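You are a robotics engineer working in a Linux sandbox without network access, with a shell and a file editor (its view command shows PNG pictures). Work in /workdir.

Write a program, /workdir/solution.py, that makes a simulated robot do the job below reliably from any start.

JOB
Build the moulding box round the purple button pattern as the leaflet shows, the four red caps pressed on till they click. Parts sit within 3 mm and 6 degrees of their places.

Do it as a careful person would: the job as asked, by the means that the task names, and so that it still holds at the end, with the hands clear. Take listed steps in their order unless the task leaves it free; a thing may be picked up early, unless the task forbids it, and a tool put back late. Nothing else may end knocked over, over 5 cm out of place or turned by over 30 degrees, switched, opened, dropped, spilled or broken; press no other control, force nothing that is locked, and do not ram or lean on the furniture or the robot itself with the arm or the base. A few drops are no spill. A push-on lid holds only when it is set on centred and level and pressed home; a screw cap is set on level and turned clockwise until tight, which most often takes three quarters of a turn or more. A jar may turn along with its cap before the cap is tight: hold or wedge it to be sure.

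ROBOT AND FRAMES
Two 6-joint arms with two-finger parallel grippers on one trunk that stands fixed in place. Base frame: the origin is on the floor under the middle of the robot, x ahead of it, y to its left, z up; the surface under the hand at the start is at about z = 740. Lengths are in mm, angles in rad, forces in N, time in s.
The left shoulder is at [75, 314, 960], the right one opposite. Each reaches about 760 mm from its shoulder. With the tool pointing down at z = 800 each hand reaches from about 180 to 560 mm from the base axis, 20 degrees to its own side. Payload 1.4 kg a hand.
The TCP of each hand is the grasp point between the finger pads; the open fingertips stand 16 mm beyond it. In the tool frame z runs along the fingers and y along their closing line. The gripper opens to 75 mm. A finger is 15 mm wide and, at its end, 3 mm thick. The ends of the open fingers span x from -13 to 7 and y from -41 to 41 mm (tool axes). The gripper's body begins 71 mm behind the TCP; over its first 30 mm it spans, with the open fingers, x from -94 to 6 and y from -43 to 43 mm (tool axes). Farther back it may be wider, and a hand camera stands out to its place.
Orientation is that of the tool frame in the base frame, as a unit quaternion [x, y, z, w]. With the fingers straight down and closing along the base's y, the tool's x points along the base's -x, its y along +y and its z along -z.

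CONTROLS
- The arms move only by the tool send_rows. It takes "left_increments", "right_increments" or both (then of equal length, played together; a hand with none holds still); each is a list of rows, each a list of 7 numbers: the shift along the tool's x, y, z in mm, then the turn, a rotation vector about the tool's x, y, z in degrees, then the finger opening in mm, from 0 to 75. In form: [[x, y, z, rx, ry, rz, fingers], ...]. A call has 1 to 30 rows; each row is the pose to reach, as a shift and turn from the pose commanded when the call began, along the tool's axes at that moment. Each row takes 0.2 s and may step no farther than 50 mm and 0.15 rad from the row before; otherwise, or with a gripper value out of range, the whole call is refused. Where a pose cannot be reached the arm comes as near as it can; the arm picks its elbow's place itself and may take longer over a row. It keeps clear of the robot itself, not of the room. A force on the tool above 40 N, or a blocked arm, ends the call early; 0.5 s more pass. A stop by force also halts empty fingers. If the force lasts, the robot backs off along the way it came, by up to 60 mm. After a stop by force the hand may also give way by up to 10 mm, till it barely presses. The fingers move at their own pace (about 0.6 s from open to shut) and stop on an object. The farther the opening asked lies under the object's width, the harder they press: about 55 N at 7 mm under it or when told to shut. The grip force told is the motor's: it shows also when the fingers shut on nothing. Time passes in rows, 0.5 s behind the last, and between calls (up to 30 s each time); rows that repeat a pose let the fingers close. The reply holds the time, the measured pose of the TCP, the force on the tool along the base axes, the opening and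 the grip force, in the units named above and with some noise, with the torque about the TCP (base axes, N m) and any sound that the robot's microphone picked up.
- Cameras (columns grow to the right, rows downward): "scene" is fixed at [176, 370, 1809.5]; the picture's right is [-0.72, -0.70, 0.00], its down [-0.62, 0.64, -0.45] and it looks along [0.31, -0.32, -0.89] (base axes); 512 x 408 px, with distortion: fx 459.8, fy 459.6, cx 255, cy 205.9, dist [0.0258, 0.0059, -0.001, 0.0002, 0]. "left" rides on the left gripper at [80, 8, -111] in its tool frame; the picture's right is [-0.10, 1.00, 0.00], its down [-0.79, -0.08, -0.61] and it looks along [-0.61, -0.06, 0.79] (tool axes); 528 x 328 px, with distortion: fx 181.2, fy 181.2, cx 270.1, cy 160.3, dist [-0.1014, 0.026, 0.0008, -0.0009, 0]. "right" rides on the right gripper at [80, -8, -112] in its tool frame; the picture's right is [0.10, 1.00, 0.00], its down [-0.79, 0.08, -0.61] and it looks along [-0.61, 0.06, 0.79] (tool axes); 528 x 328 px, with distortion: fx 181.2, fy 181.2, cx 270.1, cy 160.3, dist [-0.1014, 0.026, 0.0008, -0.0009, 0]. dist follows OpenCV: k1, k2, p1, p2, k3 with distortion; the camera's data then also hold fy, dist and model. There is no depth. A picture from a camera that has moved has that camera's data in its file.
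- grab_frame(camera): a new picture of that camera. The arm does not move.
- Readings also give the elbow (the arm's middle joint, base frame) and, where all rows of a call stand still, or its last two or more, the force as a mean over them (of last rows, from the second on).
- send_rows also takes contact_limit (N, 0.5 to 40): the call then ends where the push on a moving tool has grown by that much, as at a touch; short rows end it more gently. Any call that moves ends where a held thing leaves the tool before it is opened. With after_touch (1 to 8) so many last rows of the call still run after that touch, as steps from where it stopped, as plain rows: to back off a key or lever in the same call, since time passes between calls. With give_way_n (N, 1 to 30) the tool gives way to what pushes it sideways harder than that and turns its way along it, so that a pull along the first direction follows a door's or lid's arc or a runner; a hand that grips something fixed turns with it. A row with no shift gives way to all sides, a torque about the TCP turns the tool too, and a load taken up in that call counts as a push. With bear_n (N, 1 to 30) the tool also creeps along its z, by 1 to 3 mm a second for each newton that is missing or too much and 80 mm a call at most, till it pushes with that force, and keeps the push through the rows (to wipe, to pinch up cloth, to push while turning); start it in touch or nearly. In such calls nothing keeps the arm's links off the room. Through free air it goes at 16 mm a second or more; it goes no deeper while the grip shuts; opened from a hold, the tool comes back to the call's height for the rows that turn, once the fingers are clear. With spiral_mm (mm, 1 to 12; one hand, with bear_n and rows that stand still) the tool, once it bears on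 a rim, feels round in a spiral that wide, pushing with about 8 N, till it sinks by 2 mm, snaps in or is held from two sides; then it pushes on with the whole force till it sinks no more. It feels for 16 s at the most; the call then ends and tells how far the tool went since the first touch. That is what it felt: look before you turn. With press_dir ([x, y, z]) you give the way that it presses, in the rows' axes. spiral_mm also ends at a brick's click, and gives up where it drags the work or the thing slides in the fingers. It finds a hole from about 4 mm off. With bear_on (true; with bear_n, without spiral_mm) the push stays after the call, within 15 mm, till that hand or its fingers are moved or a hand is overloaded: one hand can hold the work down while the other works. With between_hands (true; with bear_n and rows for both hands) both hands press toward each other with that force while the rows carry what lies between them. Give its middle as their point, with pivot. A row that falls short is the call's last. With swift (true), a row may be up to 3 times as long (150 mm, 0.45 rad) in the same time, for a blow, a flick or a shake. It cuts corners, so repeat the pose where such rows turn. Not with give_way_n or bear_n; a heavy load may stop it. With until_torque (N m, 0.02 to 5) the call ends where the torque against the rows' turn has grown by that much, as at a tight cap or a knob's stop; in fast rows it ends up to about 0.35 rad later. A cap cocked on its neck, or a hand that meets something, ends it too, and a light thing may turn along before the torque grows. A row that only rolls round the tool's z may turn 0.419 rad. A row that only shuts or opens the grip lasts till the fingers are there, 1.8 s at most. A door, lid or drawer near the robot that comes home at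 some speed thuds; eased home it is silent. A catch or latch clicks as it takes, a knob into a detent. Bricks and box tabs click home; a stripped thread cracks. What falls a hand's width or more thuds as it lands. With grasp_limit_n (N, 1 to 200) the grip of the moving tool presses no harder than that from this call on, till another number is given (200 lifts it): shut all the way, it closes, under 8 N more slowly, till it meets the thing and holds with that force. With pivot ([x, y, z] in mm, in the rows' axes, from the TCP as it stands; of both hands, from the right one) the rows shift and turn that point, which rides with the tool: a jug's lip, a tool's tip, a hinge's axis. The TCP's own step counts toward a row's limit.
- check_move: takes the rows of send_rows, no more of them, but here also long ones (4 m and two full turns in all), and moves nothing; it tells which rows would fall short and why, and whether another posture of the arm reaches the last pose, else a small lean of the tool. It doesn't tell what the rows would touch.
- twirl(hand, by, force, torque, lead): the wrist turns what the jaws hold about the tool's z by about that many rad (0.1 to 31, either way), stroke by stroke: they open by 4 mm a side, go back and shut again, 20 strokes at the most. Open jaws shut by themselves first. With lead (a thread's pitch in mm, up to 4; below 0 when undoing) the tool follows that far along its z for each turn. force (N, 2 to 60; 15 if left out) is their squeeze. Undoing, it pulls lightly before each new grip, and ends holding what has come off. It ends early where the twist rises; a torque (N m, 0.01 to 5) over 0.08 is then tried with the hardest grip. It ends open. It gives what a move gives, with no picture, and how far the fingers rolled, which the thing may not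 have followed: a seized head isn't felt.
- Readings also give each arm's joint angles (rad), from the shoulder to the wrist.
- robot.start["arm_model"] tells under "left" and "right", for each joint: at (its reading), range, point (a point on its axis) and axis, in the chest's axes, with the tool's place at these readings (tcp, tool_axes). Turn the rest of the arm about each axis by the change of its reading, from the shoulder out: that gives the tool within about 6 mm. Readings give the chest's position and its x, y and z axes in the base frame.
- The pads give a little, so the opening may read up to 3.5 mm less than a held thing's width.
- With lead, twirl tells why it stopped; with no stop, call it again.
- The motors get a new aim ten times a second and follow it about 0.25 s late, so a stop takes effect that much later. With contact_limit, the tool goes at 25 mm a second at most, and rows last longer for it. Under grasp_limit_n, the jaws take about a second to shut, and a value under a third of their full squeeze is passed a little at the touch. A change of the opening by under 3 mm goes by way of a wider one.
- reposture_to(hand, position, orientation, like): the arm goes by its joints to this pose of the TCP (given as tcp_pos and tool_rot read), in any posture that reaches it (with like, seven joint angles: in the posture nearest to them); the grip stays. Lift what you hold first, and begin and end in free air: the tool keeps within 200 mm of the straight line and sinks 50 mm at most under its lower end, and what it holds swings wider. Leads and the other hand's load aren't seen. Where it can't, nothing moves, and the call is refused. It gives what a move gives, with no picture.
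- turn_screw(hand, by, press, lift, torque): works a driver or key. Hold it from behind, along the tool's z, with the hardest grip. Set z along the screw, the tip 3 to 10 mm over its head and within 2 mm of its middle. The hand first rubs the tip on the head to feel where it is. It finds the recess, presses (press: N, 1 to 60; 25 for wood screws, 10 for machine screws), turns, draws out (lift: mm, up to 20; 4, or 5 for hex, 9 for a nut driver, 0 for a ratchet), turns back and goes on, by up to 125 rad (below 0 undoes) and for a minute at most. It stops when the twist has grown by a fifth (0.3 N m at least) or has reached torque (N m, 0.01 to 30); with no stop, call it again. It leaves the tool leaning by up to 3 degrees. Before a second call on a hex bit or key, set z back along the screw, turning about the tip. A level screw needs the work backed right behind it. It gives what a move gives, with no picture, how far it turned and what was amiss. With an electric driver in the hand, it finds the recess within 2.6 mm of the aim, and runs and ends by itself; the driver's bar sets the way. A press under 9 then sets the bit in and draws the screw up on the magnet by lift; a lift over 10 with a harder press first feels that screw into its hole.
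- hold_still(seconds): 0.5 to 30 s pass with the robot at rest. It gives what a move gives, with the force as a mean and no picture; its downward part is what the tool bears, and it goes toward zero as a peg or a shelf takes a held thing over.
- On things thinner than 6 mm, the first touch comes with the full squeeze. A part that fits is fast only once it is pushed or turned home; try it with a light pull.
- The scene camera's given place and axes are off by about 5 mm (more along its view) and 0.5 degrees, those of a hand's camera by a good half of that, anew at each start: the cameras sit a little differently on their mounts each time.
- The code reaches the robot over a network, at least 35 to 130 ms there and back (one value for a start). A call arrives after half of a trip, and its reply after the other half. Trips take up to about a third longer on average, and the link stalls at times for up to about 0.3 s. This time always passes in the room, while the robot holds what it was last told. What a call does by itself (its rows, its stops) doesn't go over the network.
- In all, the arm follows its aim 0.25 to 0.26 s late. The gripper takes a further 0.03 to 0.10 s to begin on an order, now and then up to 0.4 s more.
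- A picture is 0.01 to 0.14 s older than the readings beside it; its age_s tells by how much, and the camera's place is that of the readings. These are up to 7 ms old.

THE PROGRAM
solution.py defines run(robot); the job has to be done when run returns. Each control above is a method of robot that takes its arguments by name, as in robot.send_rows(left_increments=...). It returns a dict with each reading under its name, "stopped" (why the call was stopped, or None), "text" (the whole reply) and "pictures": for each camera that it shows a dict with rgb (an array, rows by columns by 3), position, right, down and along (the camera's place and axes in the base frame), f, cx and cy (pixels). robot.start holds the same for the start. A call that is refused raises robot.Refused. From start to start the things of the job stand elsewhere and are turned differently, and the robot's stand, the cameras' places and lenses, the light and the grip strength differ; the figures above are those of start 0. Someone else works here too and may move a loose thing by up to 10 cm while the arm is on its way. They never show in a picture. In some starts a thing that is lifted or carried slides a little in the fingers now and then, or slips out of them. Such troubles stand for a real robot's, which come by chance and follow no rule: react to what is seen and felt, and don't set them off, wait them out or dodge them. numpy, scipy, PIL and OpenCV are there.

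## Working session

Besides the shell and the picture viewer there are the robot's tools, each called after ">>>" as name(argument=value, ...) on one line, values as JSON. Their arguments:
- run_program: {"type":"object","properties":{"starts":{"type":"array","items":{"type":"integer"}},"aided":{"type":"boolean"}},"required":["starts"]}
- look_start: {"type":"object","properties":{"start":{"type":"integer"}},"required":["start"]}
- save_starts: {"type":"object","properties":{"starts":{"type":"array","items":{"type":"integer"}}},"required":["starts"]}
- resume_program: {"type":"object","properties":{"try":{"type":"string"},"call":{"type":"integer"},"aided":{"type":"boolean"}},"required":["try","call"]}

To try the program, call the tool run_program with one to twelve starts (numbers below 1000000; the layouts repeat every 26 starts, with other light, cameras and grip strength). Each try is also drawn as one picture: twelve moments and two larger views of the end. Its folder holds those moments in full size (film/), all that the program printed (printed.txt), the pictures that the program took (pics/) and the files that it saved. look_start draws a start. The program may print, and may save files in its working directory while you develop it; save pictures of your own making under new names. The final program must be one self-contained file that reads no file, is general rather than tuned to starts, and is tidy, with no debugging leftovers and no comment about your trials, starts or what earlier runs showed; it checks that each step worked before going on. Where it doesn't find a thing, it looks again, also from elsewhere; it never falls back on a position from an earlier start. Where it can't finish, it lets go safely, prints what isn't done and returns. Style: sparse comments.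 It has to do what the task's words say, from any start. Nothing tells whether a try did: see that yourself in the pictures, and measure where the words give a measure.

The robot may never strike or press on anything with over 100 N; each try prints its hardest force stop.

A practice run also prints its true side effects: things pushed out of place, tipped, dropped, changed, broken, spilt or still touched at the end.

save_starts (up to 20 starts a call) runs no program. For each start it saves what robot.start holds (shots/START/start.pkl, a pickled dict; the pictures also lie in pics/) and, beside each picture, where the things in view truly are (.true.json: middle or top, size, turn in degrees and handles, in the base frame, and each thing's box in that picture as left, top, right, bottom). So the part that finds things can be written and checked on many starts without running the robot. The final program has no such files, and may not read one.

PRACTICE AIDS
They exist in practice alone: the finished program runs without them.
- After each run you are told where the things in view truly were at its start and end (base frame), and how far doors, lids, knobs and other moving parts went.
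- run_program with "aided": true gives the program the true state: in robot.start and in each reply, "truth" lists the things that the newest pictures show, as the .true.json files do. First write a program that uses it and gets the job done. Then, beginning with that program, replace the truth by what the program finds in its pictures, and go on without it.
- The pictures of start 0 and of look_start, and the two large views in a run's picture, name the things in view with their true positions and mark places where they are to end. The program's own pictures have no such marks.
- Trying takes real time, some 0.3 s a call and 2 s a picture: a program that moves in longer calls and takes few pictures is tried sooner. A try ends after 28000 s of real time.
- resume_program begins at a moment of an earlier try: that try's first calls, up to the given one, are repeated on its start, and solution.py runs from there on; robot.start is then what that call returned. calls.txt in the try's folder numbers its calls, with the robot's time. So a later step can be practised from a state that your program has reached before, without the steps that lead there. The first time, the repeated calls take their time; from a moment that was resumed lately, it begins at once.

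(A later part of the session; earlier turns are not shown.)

```bash
cd /workdir; cat src/1_geom* src/2_shapes* src/3_kit*
```

```text
import functools
import itertools
import math

import cv2
import numpy as np
from scipy.spatial import ConvexHull
from scipy.spatial.transform import Rotation

X, Y, Z = np.eye(3)
SIDES = ("left", "right")


# ---------------------------------------------------------------- frames

def norm(v):
    return float(np.linalg.norm(v))


def unit(v):
    v = np.asarray(v, float)
    return v / np.maximum(np.linalg.norm(v, axis=-1, keepdims=True), 1e-12)


def rotation(vec):
    return cv2.Rodrigues(np.asarray(vec, float).reshape(3, 1))[0]


def rotvec(R):
    return Rotation.from_matrix(R).as_rotvec()


def turn(axis, degrees):
    return rotation(unit(axis) * math.radians(degrees))


def frame(p=(0, 0, 0), R=None):
    T = np.eye(4)
    T[:3, 3] = p
    if R is not None:
        T[:3, :3] = R
    return T


def inverse(T):
    return frame(-T[:3, :3].T @ T[:3, 3], T[:3, :3].T)


def apply(T, points):
    return np.asarray(points, float) @ T[:3, :3].T + T[:3, 3]


def shifted(T, offset):
    return frame(T[:3, 3] + offset, T[:3, :3])


def nudged(T, d):
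    """T shifted by d[:3] and turned by d[3:] about its own origin, in the parent's axes."""
    return frame(T[:3, 3] + d[:3], rotation(d[3:]) @ T[:3, :3])


def gap(T, start):
    """The nudge that takes start to T."""
    return np.r_[T[:3, 3] - start[:3, 3], rotvec(T[:3, :3] @ start[:3, :3].T)]


def pivoted(about, d):
    """The motion that shifts a point by d[:3] and turns all else about it by d[3:]."""
    return frame(about + d[:3], rotation(d[3:])) @ frame(-np.asarray(about))


def spread_of(shift, degrees):
    """Covariance of a nudge from its standard deviations."""
    return np.diag(np.r_[np.ones(3) * shift, np.ones(3) * np.radians(degrees)] ** 2)


def twice(R):
    return np.kron(np.eye(2), R)


def skew(v):
    return np.array([[0, -v[2], v[1]], [v[2], 0, -v[0]], [-v[1], v[0], 0.0]])


def angle(a, b):
    return math.degrees(math.acos(np.clip(unit(a) @ unit(b), -1, 1)))


def wrap(degrees):
    return (degrees + 180) % 360 - 180


def heading(v):
    return math.degrees(math.atan2(v[1], v[0]))


def swing(a, b):
    """The shortest rotation that takes direction a to direction b."""
    axis = np.cross(a, b)
    if norm(axis) < 1e-9:
        axis = np.cross(a, X if abs(unit(a)[0]) < 0.9 else Y)
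    return turn(axis, angle(a, b))


def tool_down(azimuth, lean=0.0, roll=0.0):
    """Fingers down, spun by roll, then leant so that their tips point out along the azimuth."""
    return turn(Z, azimuth) @ turn(Y, -lean) @ turn(Z, roll) @ np.diag([-1.0, 1.0, -1.0])


# ---------------------------------------------------------------- kinematics

class Kinematics:
    """Closed-form model of one arm: yaw, three pitches, wrist yaw and roll."""

    JOINTS = [0, 1, 3, 4, 5, 6]
    STRAIGHT = np.array([0, math.pi / 2, 0, 0, math.pi / 2, 0])

    def __init__(self, model, chest):
        T, points, axes = np.eye(4), [], []
        for j, q in zip(self.JOINTS, self.STRAIGHT):
            point, axis = np.add(model["point"][j], chest), unit(model["axis"][j])
            points.append(apply(T, point))
            axes.append(T[:3, :3] @ axis)
            R = rotation(axis * (q - model["at"][j]))
            T = T @ frame(point - R @ point, R)
        tcp = apply(T, np.add(model["tcp"], chest))
        self.low, self.high = np.array(model["range"])[self.JOINTS].T
        self.base = np.array([points[0][0], points[0][1], points[1][2]])
        self.offset = points[1][0] - points[0][0]
        self.upper = points[2][0] - points[1][0]
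        fore = points[3] - points[2]
        self.fore, self.crook = math.hypot(fore[0], fore[2]), math.atan2(fore[2], fore[0])
        self.link = points[4][0] - points[3][0]
        self.hand = np.array([points[3][2] - tcp[2], 0, tcp[0] - points[4][0]])
        self.signs = np.sign([axes[0][2], axes[4][2], axes[5][0]])

    def chain(self, q):
        """The tool's pose, and a point on each joint's axis with that axis."""
        yaw = self.signs[0] * q[0]
        out, across = np.array([math.cos(yaw), math.sin(yaw), 0]), np.array([-math.sin(yaw), math.cos(yaw), 0])
        pitch = q[1] - math.pi / 2 + np.array([0, q[2] - self.crook, q[2] + q[3]])
        links = np.cos(pitch)[:, None] * out - np.sin(pitch)[:, None] * Z
        shoulder = self.base + self.offset * out
        elbow, wrist, knuckle = shoulder + np.cumsum(links * [[self.upper], [self.fore], [self.link]], axis=0)
        up = math.sin(pitch[2]) * out + math.cos(pitch[2]) * Z
        side, roll = self.signs[1] * (q[4] - math.pi / 2), self.signs[2] * q[5]
        z = math.cos(side) * links[2] + math.sin(side) * across
        y = math.cos(side) * across - math.sin(side) * links[2]
        R = np.array([math.sin(roll) * y - math.cos(roll) * up, math.cos(roll) * y + math.sin(roll) * up, z]).T
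        points = np.array([self.base, shoulder, elbow, wrist, knuckle, knuckle])
        axes = np.array([self.signs[0] * Z, across, across, across, self.signs[1] * up, self.signs[2] * z])
        return frame(knuckle + R @ self.hand, R), points, axes

    def pose(self, q):
        return self.chain(q)[0]

    def jacobian(self, q):
        T, points, axes = self.chain(q)
        return np.vstack([np.cross(axes, T[:3, 3] - points).T, axes.T])

    def solve(self, T, least_bend=0.0):
        """Joint angles for one pose or a stack of poses; the arm stretches toward one too far."""
        R, x, z = T[..., :3, :3], T[..., :3, 0], T[..., :3, 2]
        knuckle = T[..., :3, 3] - R @ self.hand - self.base
        yaw = np.arctan2(knuckle[..., 1], knuckle[..., 0])
        out = np.stack([np.cos(yaw), np.sin(yaw), 0 * yaw], -1)
        across = np.stack([-np.sin(yaw), np.cos(yaw), 0 * yaw], -1)
        side = np.arcsin(np.clip((z * across).sum(-1), -1, 1))
        pitch = np.arctan2(-z[..., 2], (z * out).sum(-1))
        up = np.sin(pitch)[..., None] * out + np.cos(pitch)[..., None] * Z
        roll = np.arctan2((T[..., :3, 1] * up).sum(-1), -(x * up).sum(-1))
        r = np.hypot(knuckle[..., 0], knuckle[..., 1]) - self.offset - self.link * np.cos(pitch)
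        drop = -knuckle[..., 2] - self.link * np.sin(pitch)
        cosine = (r * r + drop * drop - self.upper ** 2 - self.fore ** 2) / (2 * self.upper * self.fore)
        bend = np.arccos(np.clip(cosine, -1, math.cos(least_bend)))
        upper = np.arctan2(drop, r) - np.arctan2(self.fore * np.sin(bend), self.upper + self.fore * np.cos(bend))
        elbow = bend + self.crook
        return np.stack([self.signs[0] * yaw, upper + math.pi / 2, elbow, pitch - upper - elbow,
                         self.signs[1] * side + math.pi / 2, self.signs[2] * roll], -1)

    def slack(self, q):
        """How far (rad) the posture is from the nearest joint limit or the stretched elbow."""
        room = np.minimum(q - self.low, self.high - q)
        room[..., 2] = np.minimum(room[..., 2], (q[..., 2] - self.crook) / 3)
        return room.min(-1)

    def loads(self, q):
        """Rough torques (N m) of the arm's own weight on its joints."""
        T, points, axes = self.chain(q)
        centres = np.vstack([(points[1:4] + points[2:5]) / 2, points[4] + 60 * T[:3, 2]])
        levers = (np.cross(centres - points[:, None], -Z) * axes[:, None]).sum(-1)
        return (levers * (np.arange(4) >= np.minimum(np.arange(6) - 1, 3)[:, None])) @ [0.012, 0.009, 0.004, 0.008]

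    def refine(self, q, T):
        """Joint angles that agree both with rounded readings and with the pose read."""
        weight = np.array([10.0] * 3 + [1200.0] * 3)
        J = self.jacobian(q) * weight[:, None]
        return q + np.linalg.solve(J.T @ J + np.eye(6) / 0.0006 ** 2, J.T @ (gap(T, self.pose(q)) * weight))

    def joints_of(self, reply, side):
        T = frame(reply[side + "_tcp_pos"], Rotation.from_quat(reply[side + "_tool_rot"]).as_matrix())
        return self.refine(np.array(reply[side + "_joint angles"])[self.JOINTS], T)


# ---------------------------------------------------------------- shapes

COLOURS = {
    "table": (158, 155, 149), "board": (170, 143, 115), "wood": (205, 165, 108), "plate": (235, 224, 206),
    "paper": (240, 229, 210), "post": (102, 101, 99), "steel": (145, 139, 130), "finger": (48, 46, 44),
    "red": (230, 72, 58), "green": (82, 160, 75), "yellow": (240, 200, 55), "blue": (95, 142, 188),
    "purple": (168, 124, 196), "grey": (120, 121, 121), "hole": (25, 25, 25),
}
STUFF = list(COLOURS)
PALETTE = np.array(list(COLOURS.values()), float)


class Solid:
    """The convex hull of some points. Only marked solids are matched against pictures."""

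    def __init__(self, points, stuff, marked=True):
        hull = ConvexHull(points)
        points = np.asarray(points, float)
        same = np.abs(hull.equations[:, None] - hull.equations).max(-1) < 1e-5
        first, face = np.unique(same.argmax(1), return_inverse=True)
        self.planes = hull.equations[first]
        self.corners = points[hull.vertices]
        edges = [(*np.delete(hull.simplices[i], k), face[i], face[n])
                 for i, row in enumerate(hull.neighbors) for k, n in enumerate(row) if face[i] < face[n]]
        edges = np.array(edges)
        self.ends, self.faces = points[edges[:, :2]], self.planes[edges[:, 2:]]
        self.stuff, self.marked = STUFF.index(stuff), marked
        self.centre = (self.corners.min(0) + self.corners.max(0)) / 2
        self.radius = np.linalg.norm(self.corners - self.centre, axis=1).max()

    def skin(self, spacing):
        """Points about evenly spread over the corners, edges and faces."""
        points = [self.corners]
        points += [np.linspace(a, b, math.ceil(norm(b - a) / spacing) + 1) for a, b in self.ends]
        grid = np.stack(np.meshgrid(*map(np.arange, self.corners.min(0), self.corners.max(0), [spacing] * 3)), -1)
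        grid = grid.reshape(-1, 3)
        height = grid @ self.planes[:, :3].T + self.planes[:, 3]
        under = (height.max(1) < 0) & (height.max(1) > -spacing)
        points.append((grid - height.max(1)[:, None] * self.planes[height.argmax(1), :3])[under])
        points = np.vstack(points)
        return points[np.sort(np.unique(np.round(points / (0.7 * spacing)), axis=0, return_index=True)[1])]


def box(x, y, z, stuff, bevel=0.0, marked=True):
    corners = np.array(list(itertools.product(x, y, z)), float)
    inward = np.sign(corners.mean(0) - corners) * bevel
    return Solid(np.vstack([corners + inward * (1 - axis) for axis in np.eye(3)]), stuff, marked)


def lathe(profile, stuff, at=(0, 0, 0), facets=24, marked=True):
    a = np.arange(facets) * 2 * math.pi / facets
    grow = 1 + (1 - math.cos(math.pi / facets)) * 2 / 3
    rings = [np.c_[r * grow * np.cos(a), r * grow * np.sin(a), z + 0 * a] for r, z in profile]
    return Solid(np.vstack(rings) + at, stuff, marked)


class Shape:
    """A rigid union of convex solids."""

    def __init__(self, solids):
        self.solids = solids
        self.centres = np.array([s.centre for s in solids])
        self.radii = np.array([s.radius for s in solids])
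        self.stuffs = np.array([s.stuff for s in solids])
        self.corners = np.vstack([s.corners for s in solids])
        marked = [s for s in solids if s.marked]
        self.ends = np.vstack([s.ends for s in marked] + [np.zeros((0, 2, 3))])
        self.faces = np.vstack([s.faces for s in marked] + [np.zeros((0, 2, 4))])
        self.owner = np.repeat([i for i, s in enumerate(solids) if s.marked], [len(s.ends) for s in marked]).astype(int)

    def cast(self, origin, rays):
        """Distance, solid and surface normal of each unit ray's first hit."""
        depth, which, normal = np.full(len(rays), np.inf), np.zeros(len(rays), int), np.zeros((len(rays), 3))
        offset = self.centres - origin
        along = rays @ offset.T
        near = ((offset ** 2).sum(1) - along ** 2 < self.radii ** 2) & (along > -self.radii)
        for k in np.flatnonzero(near.any(0)):
            rows, planes = np.flatnonzero(near[:, k]), self.solids[k].planes
            slope = rays[rows] @ planes[:, :3].T
            slope[np.abs(slope) < 1e-9] = 1e-9
            t = -(planes[:, :3] @ origin + planes[:, 3]) / slope
            entries = np.where(slope < 0, t, -np.inf)
            entry = entries.max(1)
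            hit = (entry < np.where(slope > 0, t, np.inf).min(1)) & (entry > 0) & (entry < depth[rows])
            rows = rows[hit]
            depth[rows], which[rows], normal[rows] = entry[hit], k, planes[entries[hit].argmax(1), :3]
        return depth, which, normal

    def outline(self, eye):
        """Edges that are silhouettes or sharp creases from this point of view."""
        front = self.faces[:, :, :3] @ eye + self.faces[:, :, 3] > 0
        sharp = (self.faces[:, 0, :3] * self.faces[:, 1, :3]).sum(1) < 0.5
        keep = (front[:, 0] != front[:, 1]) | (front[:, 0] & sharp)
        return self.ends[keep], self.owner[keep]

    def clearance(self, points, reach):
        """A lower bound on each point's distance from the shape; negative inside, reach at most."""
        result = np.full(len(points), float(reach))
        apart = (points ** 2).sum(1)[:, None] - 2 * points @ self.centres.T + (self.centres ** 2).sum(1)
        near = apart < (self.radii + reach) ** 2
        for k in np.flatnonzero(near.any(0)):
            rows, planes = np.flatnonzero(near[:, k]), self.solids[k].planes
            result[rows] = np.minimum(result[rows], (points[rows] @ planes[:, :3].T + planes[:, 3]).max(1))
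        return result


class Body:
    def __init__(self, shape, pose=np.eye(4), marked=False):
        self.shape, self.pose, self.marked = shape, pose, marked

    def moved(self, motion):
        return Body(self.shape, motion @ self.pose, self.marked)


class Ground:
    """A height map of the bench, in 1 mm cells."""

    CORNER, SIZE = np.array([-400, -640]), (780, 1240)
    MARGINS = (0, 2, 4, 7, 12, 22)

    def __init__(self, bodies, under=None):
        self.height = np.full(self.SIZE, TABLE, np.float32) if under is None else under.height.copy()
        for body in bodies:
            for solid in body.shape.solids:
                self.stamp(solid, body.pose)

    def stamp(self, solid, pose):
        corners = apply(pose, solid.corners)[:, :2] - self.CORNER
        low = np.clip(np.floor(corners.min(0)), 0, self.SIZE).astype(int)
        high = np.clip(np.ceil(corners.max(0)) + 1, 0, self.SIZE).astype(int)
        x, y = np.arange(low[0], high[0])[:, None] + self.CORNER[0], np.arange(low[1], high[1]) + self.CORNER[1]
        top, bottom = np.full(high - low, np.inf), np.full(high - low, -np.inf)
        for a, b, c, d in solid.planes @ inverse(pose):
            c = c if abs(c) > 1e-6 else 1e-6
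            level = (0.01 - a * x - b * y - d) / c
            top, bottom = (np.minimum(top, level), bottom) if c > 0 else (top, np.maximum(bottom, level))
        cells = self.height[low[0]:high[0], low[1]:high[1]]
        np.maximum(cells, np.where(top >= bottom, top, TABLE), out=cells)

    def grown(self):
        maps = [self.height]
        for step in np.diff(self.MARGINS):
            maps.append(cv2.dilate(maps[-1], cv2.getStructuringElement(cv2.MORPH_ELLIPSE, (2 * step + 1,) * 2)))
        return np.stack(maps, -1).reshape(-1, len(maps))

    def shrunk(self):
        return cv2.erode(self.height, np.ones((3, 3))).ravel()

    def cells(self, points):
        ij = np.clip((points[..., :2] - self.CORNER + 0.5).astype(int), 0, np.subtract(self.SIZE, 1))
        return ij[..., 0] * self.SIZE[1] + ij[..., 1]

    def clearance(self, points):
        """How far each point is from what stands on the bench, 24 mm at most."""
        above = points[..., 2:].astype(np.float32) - self.grown[self.cells(points)]
        return np.minimum(above, np.float32(self.MARGINS) * 1.05 + 0.9).max(-1)

    def lift(self, points):
        """How far each set of points must rise, or may sink, to rest on the bench."""
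        return (self.shrunk[self.cells(points)] - points[..., 2]).max(-1)


def placed(poses, points):
    """The points as each of a stack of poses puts them."""
    return points @ np.swapaxes(poses[..., :3, :3], -1, -2) + poses[..., None, :3, 3]


# ---------------------------------------------------------------- the kit
# All places are in the base's frame: its middle at board level, x toward the leaflet, y toward the wall racks.

BENCH_LEVEL, TABLE, PLATE, POCKET, POST, STUD, WALL, NOTCH = 748.5, -8.5, 20.0, 15.3, 68.0, 6.8, 47.5, 40.7
POSTS = [(52, 68), (52, -68), (-52, 68), (-52, -68)]
PEGS = [(0, 54), (0, -54)]
RACKS, RACK_Y, RAIL = {"short wall": (-90, -30), "notched wall": (30, 90)}, 245, 11.8
RAILS = [(-90, 34.8), (-30, 34.8), (30, 49.9), (90, 49.9)]
RELIEF = [[(-29, -11), (-29, 11), (-9, 0)]] + [[(x, -11), (x, 11), (x + 7, 11), (x + 7, -11)] for x in (8, 20)]
PINCH = np.array([0, 0, 9.0])
QUARTERS = list(itertools.product((-1, 1), (-1, 1)))


def board_shape():
    solids = [box((-199.6, 329.1), (-369.3, 369.3), (TABLE, 0), "board"),
              box((-230, 700), (-800, 800), (-40, TABLE), "table", marked=False),
              box((27.1, 62.9), (-217.9, -182.1), (0, 25.9), "wood"),
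              Solid([(x + d, y, z) for x, z in ((132.2, 6.2), (283.1, 268.4)) for y in (-209.7, 209.7) for d in (0, 2)],
                    "paper")]
    for s, t in QUARTERS:
        solids.append(box((s * 85.9, s * 95.4), (t * 75.8, t * 110.4), (0, 7.85), "wood"))
        solids.append(box((s * 60.8, s * 95.4), (t * 100.8, t * 110.4), (0, 7.85), "wood"))
    for (x, half), s in itertools.product(RAILS, (-1, 1)):
        solids.append(box((x + s * 3.7, x + s * 11.3), (RACK_Y - half, RACK_Y + half), (0, RAIL), "wood"))
    return Shape(solids)


def base_shape():
    def peg(x, y, z):
        return lathe([(3, z), (3, z + STUD - 1.5), (1.8, z + STUD)], "steel", (x, y, 0), 8, marked=False)

    long, wide, half, slot = 99.87, 84.85, 11.87, 3.5
    solids = [box((-wide, wide), (-long, long), (0, POCKET), "plate")] + [peg(x, y, PLATE) for x, y in PEGS]
    for s in (-1, 1):
        solids.append(box((s * 27.8, s * wide), (-long, long), (0, PLATE), "plate"))
        solids.append(box((-wide, wide), (s * 40.8, s * long), (0, PLATE), "plate"))
    for x, y in POSTS:
        solids.append(peg(x, y, POST))
        for along_x, along_y in (((-4.9, half),) * 2, ((slot, half), (-half, half)), ((-half, half), (slot, half)),
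                                 ((-half, -slot),) * 2):
            solids.append(box(x + np.sign(x) * np.array(along_x), y + np.sign(y) * np.array(along_y),
                              (PLATE, POST), "post"))
    return Shape(solids)


def finger_solids(width):
    slices = [(15.3, 3.0, -6, -0.2), (-8.8, 7.0, -28.3, 0.7), (-50, 24, -60, 2.2), (-62, 27, -94, 2.2)]
    return [Solid([(x, s * (width / 2 + y), z) for z, outer, back, inner in slices[i:i + 2]
                   for x in (5.7, back) for y in (inner, outer)], "finger", marked=i < 2)
            for i in range(3) for s in (-1, 1)]


PALM = box((-94, 8), (-50, 50), (-170, -62), "finger", marked=False)
HAND_CAMERA = [box((66, 102), (-24, 24), (-134, -96), "finger", 8, False),
               box((8, 80), (-12, 12), (-165, -112), "finger", 4, False)]


@functools.lru_cache(None)
def hand_shape(half_millimetres):
    return Shape(finger_solids(half_millimetres / 2) + [PALM])


@functools.lru_cache(None)
def hand_points(width):
    """Points on the hand, with the room that each should keep."""
    spacings = [4, 4, 9, 9, 18, 18, 25, 12, 20]
    points = np.vstack([s.skin(d) for s, d in zip(finger_solids(width) + [PALM] + HAND_CAMERA, spacings)])
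    return points, np.interp(-points[:, 2], [0, 60], [1.0, 5.0])


class Kind:
    """A sort of part. Its frame stands in the middle of its foot, with x along its length.

    grips: (centre, closing axis, width, cost). rock: how far (degrees) the jaws may be aslant when they take it.
    entry: the height from which it is let into its seat. lets: (height, roll, pitch, cost) at which it may be let go.
    """

    def __init__(self, name, solids, middle, spins, rests, grips, rock, entry, lets):
        self.name, self.shape, self.middle = name, Shape(solids), np.array([0, 0, middle])
        self.grips, self.rock, self.entry = grips, rock, entry
        self.colour = STUFF[solids[0].stuff]
        self.radius = np.linalg.norm(self.shape.corners - self.middle, axis=1).max()
        self.points = np.vstack([s.skin(min(6, self.radius / 4)) for s in solids if s.marked])
        self.round = spins > 2
        self.spins = np.array([frame(R=turn(Z, a)) for a in np.arange(spins) * 360 / spins])
        self.rests = [np.eye(3)] + [turn(axis, degrees) for axis, degrees in rests]
        self.lets = np.unique(np.vstack([np.array([(0, 0, 0, 0)] + lets) * [1, s, s, 1] for s in (-1, 1)]), axis=0)

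    def grasps(self):
        """Tool poses in the part's frame, with the width and the cost of each."""
        rows = []
        for (centre, axis, width, cost), lean in itertools.product(self.grips, range(-180, 180, 6)):
            for y in (axis, -axis):
                z = -Z if y[2] == 0 else Y
                pose = frame(centre, turn(y, lean) @ np.array([np.cross(y, z), y, z]).T) @ frame(-PINCH)
                points, room = hand_points(round(width + 6))
                if (self.shape.clearance(apply(pose, points), 8) > room).all():
                    rows.append((pose, width, cost))
        return tuple(map(np.array, zip(*rows)))


def kit():
    over, side = (X, 180), (X, 90)
    relief = [Solid([(x, y, z) for x, y in ring for z in (16, 18)], "purple", False) for ring in RELIEF]
    thick, wall_lets = (-2.87, 2.87), [(8, 0, 0, 0.6), (16, 0, 0, 1), (16, 2, 0, 1.6), (30, 3.5, 0, 3), (38, 7, 0, 5)]
    pitches = [(0, 0, 5, 1), (0, 0, 10, 3)]
    kinds = [
        Kind("pattern", [box((-39.95, 39.95), (-26.95, 26.95), (0, 16), "purple", 0.7)] + relief, 8, 1, [over, side, (X, -90)],
             [((x, 0, z), Y, 54, abs(x) / 30 + (z > 14) * 0.3) for x in (-24, -12, 0, 12, 24) for z in (14, 16)],
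             10, PLATE - POCKET, [(0, 4, 0, 0.7), (0, 8, 0, 2), (0, 12, 0, 4)]),
        Kind("cone", [lathe([(7.87, 0), (7.87, 12.6), (5.25, 19.25), (4.4, 19.9)], "green")], 10, 36, [side, over],
             [((x, 0, z), Y, 16, cost) for x, z, cost in ((0, 8, 0.5), (0, 11, 0), (0, 13, 0.3), (0, 15, 1), (0, 17, 2), (3.5, 9, 2))],
             12, STUD, pitches + [(2.5, 0, 0, 1), (2.5, 0, 5, 2)]),
        Kind("notched wall", [box((-62.5, 62.5), thick, (0, NOTCH), "blue", 0.6)]
             + [box((s * 15.9, s * 62.5), thick, (0, WALL), "blue", 0.6) for s in (-1, 1)], 23, 2, [side, over],
             [((x, 0, z), Y, 6, abs(x) / 40 + (z > 30) * 0.2) for x in (-24, -12, 0, 12, 24) for z in (29, 36)]
             + [((x, 0, z), X, 46.5, 1 + (z - 50) / 2) for x in (-39.25, 39.25) for z in (50, 51.5)],
             18, POST - PLATE, wall_lets),
        Kind("short wall", [box((-46.4, 46.4), thick, (0, WALL), "blue", 0.7)], 23.7, 2, [side, (Y, 90)],
             [((x, 0, z), Y, 6, abs(x) / 40 + (z - 36) / 20) for x in (-30, -20, -10, 0, 10, 20, 30) for z in (36, 43)],
             18, POST - PLATE, wall_lets),
        Kind("cap", [lathe([(13.8, 0), (13.8, 12.9), (12.8, 13.9)], "red")], 7, 36, [over, side],
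             [((0, 0, z), Y, 28, cost) for z, cost in ((3, 1), (7, 0.6), (11, 0), (12.5, 0.4))], 12, STUD, pitches),
        Kind("bridge", [box((-66.2, 66.2), (-15, 15), (4, 20.4), "grey")]
             + [box((s * 57.1, s * 66.2), (-15, 15), (0, 20.4), "grey") for s in (-1, 1)]
             + [lathe([(6.8, 3.9), (6.8, 20.5)], "hole", facets=16)], 12, 2, [side, over],
             [((x, 0, z), Y, 30, abs(x) / 30 + (z - 14) / 10) for x in (-30, -15, 0, 15, 30) for z in (14, 18)],
             24, WALL - NOTCH, [(0, 5, 0, 1), (0, 10, 0, 3)]),
        Kind("pin", [lathe([(3.95, 0), (5.75, 3), (5.75, 51)], "yellow", facets=16),
                     lathe([(5.75, 50.5), (12.7, 58.2), (12.7, 70.8), (12, 71.5)], "yellow")], 52, 36, [side, over],
             [((0, 0, z), Y, 26, cost) for z, cost in ((66, 0), (68, 0.3))], 12, 45, [(10, 0, 0, 0.5), (20, 0, 0, 1)]),
    ]
    return {kind.name: kind for kind in kinds}


BOARD, BASE, KINDS = board_shape(), base_shape(), kit()
```

```bash
cd /workdir; cat src/4_vision*
```

```text
# ---------------------------------------------------------------- pictures

CHROMA_TESTS = {
    "red": lambda warm, tint: (tint > 0.5) & (warm > 1.1),
    "green": lambda warm, tint: (tint < -0.45) & (warm < 0.75),
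    "yellow": lambda warm, tint: (warm - 3 * tint > 1.6) & (warm > 0.75) & (tint < 0.05),
    "blue": lambda warm, tint: (warm < -0.12) & (tint < 0.25) & (tint > -0.4),
    "purple": lambda warm, tint: (tint > 0.3) & (warm < 0.5),
    "grey": lambda warm, tint: (np.abs(warm - 0.06) < 0.25) & (np.abs(tint) < 0.2),
    "board": lambda warm, tint: (np.abs(warm - 0.7) < 0.3) & (np.abs(tint) < 0.2),
}
WIDE, NARROW = (12, 10, 8, 6, 5), (5, 4, 3, 2.5, 2)
RNG = np.random.default_rng(0)


def features(rgb):
    """Log brightness and two chroma channels."""
    rgb = np.asarray(rgb, np.float32)
    r, g, b = rgb[..., 0], rgb[..., 1], rgb[..., 2]
    total = r + g + b + 36
    return np.stack([np.log(total), 6 * (r - g) / total, 6 * (b - (r + g) / 2) / total], -1)


def sample(image, uv):
    grid = np.asarray(uv, np.float32).reshape(len(uv), -1, 2)
    values = cv2.remap(image, grid, None, cv2.INTER_LINEAR, borderMode=cv2.BORDER_REPLICATE)
    return values.reshape(uv.shape[:-1] + image.shape[2:])


class Picture:
    """One camera frame. Its pose has x to the right, y down and z along the view."""

    def __init__(self, data, balance=(1, 1, 1)):
        self.raw = np.asarray(data["rgb"], np.float32)
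        self.rebalance(balance)
        self.size = np.array(self.raw.shape[1::-1])
        self.focal = np.array([data["f"], data.get("fy", data["f"])], float)
        self.centre = np.array([data["cx"], data["cy"]], float)
        self.dist = np.array(data.get("dist", np.zeros(5)), float)
        axes = Rotation.from_matrix(np.array([data["right"], data["down"], data["along"]]).T).as_matrix()
        self.read = frame(data["position"], axes)
        self.pose, self.robot, self.fitted = self.read.copy(), [], False

    def rebalance(self, balance):
        self.rgb = self.raw * np.float32(balance)
        self.features = features(self.rgb)
        chroma = cv2.GaussianBlur(self.features, (0, 0), 0.6)[..., 1:]
        self.warm, self.tint = chroma @ np.float32([0.53, -0.85]), chroma @ np.float32([0.85, 0.53])

    def coloured(self, colour):
        """1 where the picture has that colour, else 0."""
        return np.float32(CHROMA_TESTS[colour](self.warm, self.tint))

    def grid(self, step):
        u, v = (np.arange(0, n, step) + (step - 1) / 2 for n in self.size)
        return np.stack(np.meshgrid(u, v), -1)

    def stuff(self, bodies, step=4):
        """What the model shows at each pixel; -1 for nothing."""
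        uv = self.grid(step)
        _, body, stuff, _ = cast(self.pose[:3, 3], self.rays(uv.reshape(-1, 2)), bodies)
        coarse = np.where(body < 0, -1, stuff).reshape(uv.shape[:2])
        return coarse.repeat(step, 0).repeat(step, 1)[:self.size[1], :self.size[0]]

    def bend(self, xy):
        k1, k2, p1, p2, k3 = self.dist
        x, y = xy[..., 0], xy[..., 1]
        r2 = x * x + y * y
        radial = 1 + r2 * (k1 + r2 * (k2 + r2 * k3))
        return np.stack([x * radial + 2 * p1 * x * y + p2 * (r2 + 2 * x * x),
                         y * radial + 2 * p2 * x * y + p1 * (r2 + 2 * y * y)], -1)

    def pixels(self, points):
        local = apply(inverse(self.pose), points)
        xy = np.clip(local[..., :2] / np.maximum(local[..., 2:], 1.0), -3, 3)
        return np.where(local[..., 2:] > 15, self.bend(xy) * self.focal + self.centre, -1e4)

    def slopes(self, points):
        """Change of each point's pixel with its position."""
        return np.stack([self.pixels(points + 0.05 * a) - self.pixels(points - 0.05 * a) for a in np.eye(3)], -1) * 10

    def rays(self, uv):
        goal = np.clip((np.asarray(uv, float) - self.centre) / self.focal, -1.8, 1.8)
        xy = goal.copy()
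        for _ in range(9):
            xy += (goal - self.bend(xy)) * 0.9
        return unit(np.concatenate([xy, np.ones_like(xy[..., :1])], -1)) @ self.pose[:3, :3].T

    def inside(self, uv, margin=3):
        return ((uv > margin) & (uv < self.size - 1 - margin)).all(-1)

    def on_level(self, uv, z):
        rays, eye = self.rays(uv), self.pose[:3, 3]
        return eye + rays * ((z - eye[2]) / np.minimum(rays[..., 2], -1e-3))[..., None]


def cast(eye, rays, bodies):
    """Distance, body, stuff and normal of each ray's first hit; body -1 where there is none."""
    n = len(rays)
    depth, body, stuff, normal = np.full(n, np.inf), np.full(n, -1), np.zeros(n, int), np.tile(Z, (n, 1))
    for i, b in enumerate(bodies):
        R = b.pose[:3, :3]
        d, which, facing = b.shape.cast((eye - b.pose[:3, 3]) @ R, rays @ R)
        hit = d < depth
        depth[hit], body[hit], stuff[hit], normal[hit] = d[hit], i, b.shape.stuffs[which[hit]], facing[hit] @ R.T
    return depth, body, stuff, normal


class Edges:
    """Points on the model's visible edges, with the colour step that the picture should show there."""

    def __init__(self, picture, bodies, spacing=3.0):
        eye = picture.pose[:3, 3]
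        ends, body, solid, pitch = [], [], [], []
        for i, b in enumerate(bodies):
            if b.marked:
                lines, owner = b.shape.outline(apply(inverse(b.pose), eye))
                ends.append(apply(b.pose, lines))
                body.append(np.full(len(lines), i))
                solid.append(owner)
                pitch.append(np.clip(b.shape.radii[owner] / 50, 0.6, 2.5) * spacing)
        ends, body, solid, pitch = (np.concatenate(a) for a in (ends, body, solid, pitch))
        line, share = self.spread(picture, ends, pitch)
        points = ends[line, 0] + (ends[line, 1] - ends[line, 0]) * share[:, None]
        uv = picture.pixels(points)
        keep = picture.inside(uv) & (np.linalg.norm(points - eye, axis=1) > 50)
        keep[keep] = cast(eye, unit(points[keep] - eye), bodies)[0] > np.linalg.norm(points[keep] - eye, axis=1) - 0.6
        line, self.points, self.uv = line[keep], points[keep], uv[keep]
        self.body, self.solid = body[line], solid[line]
        self.slopes = picture.slopes(self.points)
        self.tangent = unit(np.einsum("nij,nj->ni", self.slopes, ends[line, 1] - ends[line, 0]))
        self.normal = self.tangent[:, ::-1] * [1, -1]
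        self.describe(picture, bodies)

    @staticmethod
    def spread(picture, ends, pitch):
        """Shares along the lines that lie about evenly spaced in the picture."""
        cuts = np.ceil(np.linalg.norm(ends[:, 1] - ends[:, 0], axis=1) / 25).astype(int)
        line = np.repeat(np.arange(len(ends)), cuts)
        start = (np.arange(len(line)) - np.repeat(np.cumsum(cuts) - cuts, cuts)) / cuts[line]
        a, b = (picture.pixels(ends[line, 0] + (ends[line, 1] - ends[line, 0]) * s[:, None])
                for s in (start, start + 1 / cuts[line]))
        shown = picture.inside(a, -60) & picture.inside(b, -60)
        length = np.where(shown, np.linalg.norm(b - a, axis=1) / pitch[line], 0)
        total = np.cumsum(length)
        marks = np.arange(0.5, total[-1], 1.0) if len(total) else np.zeros(0)
        piece = np.searchsorted(total, marks)
        return line[piece], start[piece] + (1 - (total[piece] - marks) / length[piece]) / cuts[line[piece]]

    def describe(self, picture, bodies):
        probes = self.uv[:, None] + self.normal[:, None] * np.array([-0.5, 0.5, -1.8, 1.8])[:, None]
        rays = picture.rays(probes.reshape(-1, 2))
        _, body, stuff, normal = cast(picture.pose[:3, 3], rays, bodies)
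        glare = ((stuff == STUFF.index("red")) & (normal[:, 2] > 0.5) & (rays[:, 2] > -0.27)).reshape(-1, 4).any(1)
        shade = np.where(stuff == STUFF.index("paper"), 1, 0.58 + 0.42 * np.clip(normal[:, 2], -0.4, 1))
        look = features(PALETTE[stuff] * shade[:, None]).reshape(-1, 4, 3)
        body, stuff = body.reshape(-1, 4), stuff.reshape(-1, 4)
        self.step = look[:, 1] - look[:, 0]
        self.contrast = np.linalg.norm(self.step, axis=1)
        plain = np.linalg.norm(look[:, 2:] - look[:, :2], axis=2).max(1) < 0.5 * self.contrast
        on_hand = (stuff[:, :2] == STUFF.index("finger")).all(1)
        certain = (body[:, :2] >= 0).all(1) | (np.linalg.norm(self.step[:, 1:], axis=1) > 0.8)
        self.select(plain & (self.contrast > 0.25) & certain & ~on_hand & ~glare)

    def select(self, keep):
        for name, value in list(vars(self).items()):
            setattr(self, name, value[keep])

    def motion(self, about):
        """Change of each pixel as the point is nudged about a centre: n x 2 x 6."""
        arm = self.points - about
        return np.concatenate([self.slopes, np.cross(arm[:, None], self.slopes)], -1)

    def across(self, picture, offsets):
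        """The picture's colours along each normal."""
        line = self.uv[:, None] + self.normal[:, None] * offsets[:, None]
        return sum(sample(picture.rgb, line + t * self.tangent[:, None]) for t in (-0.7, 0, 0.7)) / 3

    def supported(self, picture):
        """Which points lie on some edge of the picture; glossy faces take on any colour."""
        look = features(self.across(picture, np.arange(-2.5, 2.6, 0.5)))
        rise = np.linalg.norm(look[:, 4:] - look[:, :-4], axis=2)
        return rise[:, 1:-1].max(1) > np.maximum(rise[:, [0, -1]].max(1), 0.12)

    def find(self, picture, reach):
        """Offsets along the normals to the picture's edges, and whether there is one."""
        s = np.arange(-reach - 2.5, reach + 2.6, 0.5)
        rgb = self.across(picture, s)
        look = features(rgb)
        rise = (look[:, 4:] - look[:, :-4]) @ (self.step / self.contrast[:, None] ** 2)[:, :, None]
        rise = rise[:, 3:-3, 0]
        score = np.minimum(rise, 0.6 + 0.1 * rise) * np.exp(-0.5 * (s[5:-5] / (1.2 * reach)) ** 2)
        rows, k = np.arange(len(rgb)), score.argmax(1)
        found = rise[rows, k] > 0.22
        window = rgb[rows[:, None], k[:, None] + np.arange(11)]
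        change = window[:, 8:10].mean(1) - window[:, 1:3].mean(1)
        change -= 0.5 * change.mean(1, keepdims=True)
        slope = np.einsum("nkc,nc->nk", window[:, 2:] - window[:, :-2], unit(change))
        slope = np.maximum(slope - 0.35 * slope[:, 2:7].max(1, keepdims=True), 0) + 1e-9
        bloom = 0.35 * np.clip(look[rows, k + 9, 0] - look[rows, k + 1, 0], -1.6, 1.6)
        return s[k + 5] + slope @ np.arange(-2, 2.1, 0.5) / slope.sum(1) + bloom, found


def search(picture, edges, about, spread, blurs, hidden, tries=400):
    """The nudge of the edges, within the given covariance, that lays them best on the picture."""
    some = RNG.permutation(len(edges.uv))[:320]
    arm, normal = (edges.points[some] - about).astype(np.float32), edges.normal[some].astype(np.float32)
    step = (edges.step[some] / edges.contrast[some, None] ** 2).astype(np.float32)
    root, view = np.linalg.cholesky(spread + 1e-12 * np.eye(6)), picture.pose[:3, :3]
    draws = RNG.normal(size=(3 * tries, 6))
    draws[0] = 0
    for blur in blurs:
        image = cv2.GaussianBlur(picture.features, (0, 0), blur * 0.7)
        image[hidden] = np.nan
        nudges = draws @ root.T
        R = (view.T @ Rotation.from_rotvec(nudges[:, 3:]).as_matrix()).astype(np.float32)
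        t = ((about + nudges[:, :3] - picture.pose[:3, 3]) @ view).astype(np.float32)
        local = arm @ R.transpose(0, 2, 1) + t[:, None]
        uv = picture.bend(local[..., :2] / np.maximum(local[..., 2:], 10)) * np.float32(picture.focal)
        uv += np.float32(picture.centre)
        rise = ((sample(image, uv + normal * blur) - sample(image, uv - normal * blur)) * step).sum(-1)
        rise = np.where(picture.inside(uv, 1) & np.isfinite(rise), np.clip(rise, -0.2, 0.7), 0.12)
        score = rise.mean(1) - 0.002 * (draws ** 2).sum(1)
        elite = draws[np.argsort(-score)[:tries // 20]]
        jitter = np.cov(elite.T) * 0.5 + 0.002 * np.eye(6)
        parents = elite[(RNG.random(tries) ** 2 * len(elite)).astype(int)]
        draws = np.vstack([elite[:5], parents + RNG.multivariate_normal(np.zeros(6), jitter, tries)])
    return root @ elite[0]


def robust_step(design, offsets, found, information, pull, scale, noise=0.8):
    """Robust least squares with a prior that pulls the step toward pull."""
    step = np.zeros(design.shape[1])
    for width in (2 * scale, 1.4 * scale, scale, scale):
        weight = found / (1 + ((offsets - design @ step) / width) ** 2) ** 2 / noise ** 2
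        total = design.T @ (design * weight[:, None]) + information
        step = np.linalg.solve(total, design.T @ (weight * offsets) + information @ pull)
    return step, total, offsets - design @ step


class Fit:
    """The motion that lays bodies' edges on pictures. Each view is (picture, moving bodies, still bodies)."""

    def __init__(self, views, about, spread, reaches=(3, 2), searches=()):
        self.views, self.about, self.nudge, self.spread = views, about, np.zeros(6), spread
        self.quality, self.closeness, self.count, self.agreeing = 0.0, 0.0, 0, [np.zeros(0, bool)] * len(views)
        for k, blurs in enumerate(searches):
            picture = views[-1][0]
            edges = self.edges(*views[-1], 4)
            if len(edges.uv) >= 12:
                hidden = cv2.dilate(np.uint8(picture.stuff(picture.robot) >= 0), np.ones((7, 7))) > 0
                self.advance(search(picture, edges, about + self.nudge[:3], spread / 8 ** k, blurs, hidden))
        for reach in reaches:
            rows = [self.rows(view, reach) for view in views]
            design, offsets, found = (np.concatenate(column) for column in zip(*rows))
            if len(offsets) < 8:
                return
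            step, total, rest = robust_step(design, offsets, found, np.linalg.inv(spread), -self.nudge, 0.4 * reach)
            self.advance(step)
            agreeing = found & (np.abs(rest) < 1)
            self.spread, self.count, self.quality = np.linalg.inv(total), len(offsets), float(agreeing.mean())
            self.closeness = float(np.mean(found * np.exp(-(rest / 0.7) ** 2)))
            self.agreeing = np.split(agreeing, np.cumsum([len(row[1]) for row in rows])[:-1])

    @property
    def motion(self):
        return pivoted(self.about, self.nudge)

    @property
    def shares(self):
        """For each view, the share of its points that agree with the fit."""
        return [float(points.mean()) if len(points) >= 12 else 0.0 for points in self.agreeing]

    def outline(self):
        """The edge points in the last view, and which of them lie on some edge of its picture."""
        edges = self.edges(*self.views[-1], 2)
        return edges.uv, edges.supported(self.views[-1][0]) if len(edges.uv) >= 12 else np.zeros(len(edges.uv), bool)

    @property
    def support(self):
        return float(self.outline[1].sum() / max(len(self.outline[1]), 1))

    def refutes(self, other):
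        """Whether the picture clearly bears out this fit and not the other, where their outlines differ."""
        (uv, supported), (other_uv, other_supported) = self.outline, other.outline
        far = np.linalg.norm(uv[:, None] - other_uv, axis=2) > 2.2
        mine, others = supported[far.all(1)], other_supported[far.all(0)]
        note('  refutes', len(mine), mine.mean() if len(mine) else 0., len(others), others.mean() if len(others) else 0.)  #dbg
        return min(len(mine), len(others)) >= 10 and mine.mean() > max(others.mean() + 0.35, 0.6)

    def advance(self, step):
        self.nudge = np.r_[self.nudge[:3] + step[:3], rotvec(rotation(step[3:]) @ rotation(self.nudge[3:]))]

    def edges(self, picture, moving, still, spacing):
        return Edges(picture, [body.moved(self.motion) for body in moving] + still, spacing)

    def rows(self, view, reach):
        edges = self.edges(*view, 3 if len(view[1]) > 1 else 2)
        if not len(edges.uv):
            return np.zeros((0, 6)), np.zeros(0), np.zeros(0, bool)
        design = np.einsum("ni,nij->nj", edges.normal, edges.motion(self.about + self.nudge[:3]))
        return design, *edges.find(view[0], reach)


def relief_evidence(picture, pose):
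    """How much better the pattern's relief shows at this pose than turned end for end."""
    ends = np.array([(a, b) for ring in RELIEF for a, b in zip(ring, ring[1:] + ring[:1]) if math.dist(a, b) > 10], float)
    lines = ends[:, :1] + (ends[:, 1:] - ends[:, :1]) * np.linspace(0.15, 0.85, 9)[:, None]
    offsets, normals = np.linspace(-2.5, 2.5, 9), unit(ends[:, 1] - ends[:, 0])[:, ::-1] * [1, -1]
    flat = lines[:, :, None] + normals[:, None, None] * offsets[:, None]
    contrasts, shown, eye = [], True, picture.pose[:3, 3]
    for sign in (1, -1):
        points = apply(pose, np.concatenate([sign * flat, 17 + 0 * flat[..., :1]], -1))
        middles = points[:, :, 4].reshape(-1, 3)
        clear = np.isinf(cast(eye, unit(middles - eye), picture.robot)[0]) & picture.inside(picture.pixels(middles))
        shown &= clear.reshape(len(ends), -1).mean(1) > 0.7
        light = np.median(sample(picture.features, picture.pixels(points))[..., 0], axis=1)
        contrasts.append(np.sqrt(np.ptp(light - np.outer(light @ offsets, offsets) / (2 * offsets @ offsets), axis=1)))
    return (contrasts[0] - contrasts[1])[shown].sum()


class Patch:
    """The piece of a picture round a place, as evidence for or against a part's silhouette there."""

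    CELLS = 72

    def __init__(self, picture, kind, place, others):
        self.picture, self.kind = picture, kind
        eye, middle = picture.pose[:3, 3], picture.pixels(place)
        half = min(np.linalg.norm(picture.slopes(place), 2) * (1.3 * kind.radius + 14), 260)
        self.corner, self.step = middle - half, 2 * half / self.CELLS
        uv = self.corner + self.step * np.stack(np.meshgrid(*[np.arange(self.CELLS)] * 2), -1)
        rays = picture.rays(uv.reshape(-1, 2))
        depth, body, stuff, _ = cast(eye, rays, others + picture.robot)
        height = eye[2] + rays[:, 2] * np.minimum(depth, 1e4)
        hidden = (depth < norm(place - eye)) & (height > max(place[2] - kind.middle[2] + 2, 2))
        stuff = np.where(body < 0, -1, stuff).reshape(uv.shape[:2])
        vote = 2 * sample(picture.coloured(kind.colour), uv) - 1
        alike = [kind.colour, "paper"] + (["post", "steel", "plate", "finger", "table"] if kind.colour == "grey" else [])
        doubtful = cv2.dilate(np.uint8(np.isin(stuff, [STUFF.index(s) for s in alike])), np.ones((3, 3))) > 0
        vote[doubtful] = np.minimum(vote[doubtful], 0)
        table = stuff == STUFF.index("table")
        if kind.colour == "grey" and table.any():
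            light = sample(picture.features, uv)[..., 0]
            vote[table] += np.clip((np.median(light[table]) - light[table] - 0.08) * 4, -0.3, 0.3)
        vote[(hidden.reshape(vote.shape) & (vote < 0)) | ~picture.inside(uv, 0)] = 0
        self.vote = np.float32(vote)

    def silhouettes(self, poses):
        outlines = [np.int32(16 * np.clip((self.picture.pixels(placed(poses, s.corners)) - self.corner) / self.step,
                                          -500, 500)) for s in self.kind.shape.solids if s.marked]
        for hulls in zip(*outlines):
            canvas = np.zeros(self.vote.shape, np.uint8)
            for hull in hulls:
                cv2.fillConvexPoly(canvas, cv2.convexHull(hull), 1, cv2.LINE_8, 4)
            yield canvas

    def scores(self, poses):
        return np.array([np.vdot(self.vote, canvas) for canvas in self.silhouettes(poses)])

    def tally(self, pose):
        """Shares of the silhouette that speak for the part and against it."""
        votes = self.vote[next(self.silhouettes(pose[None])) > 0]
        return np.array([np.maximum(votes, 0).sum(), np.maximum(-votes, 0).sum()]) / max(len(votes), 1)
```

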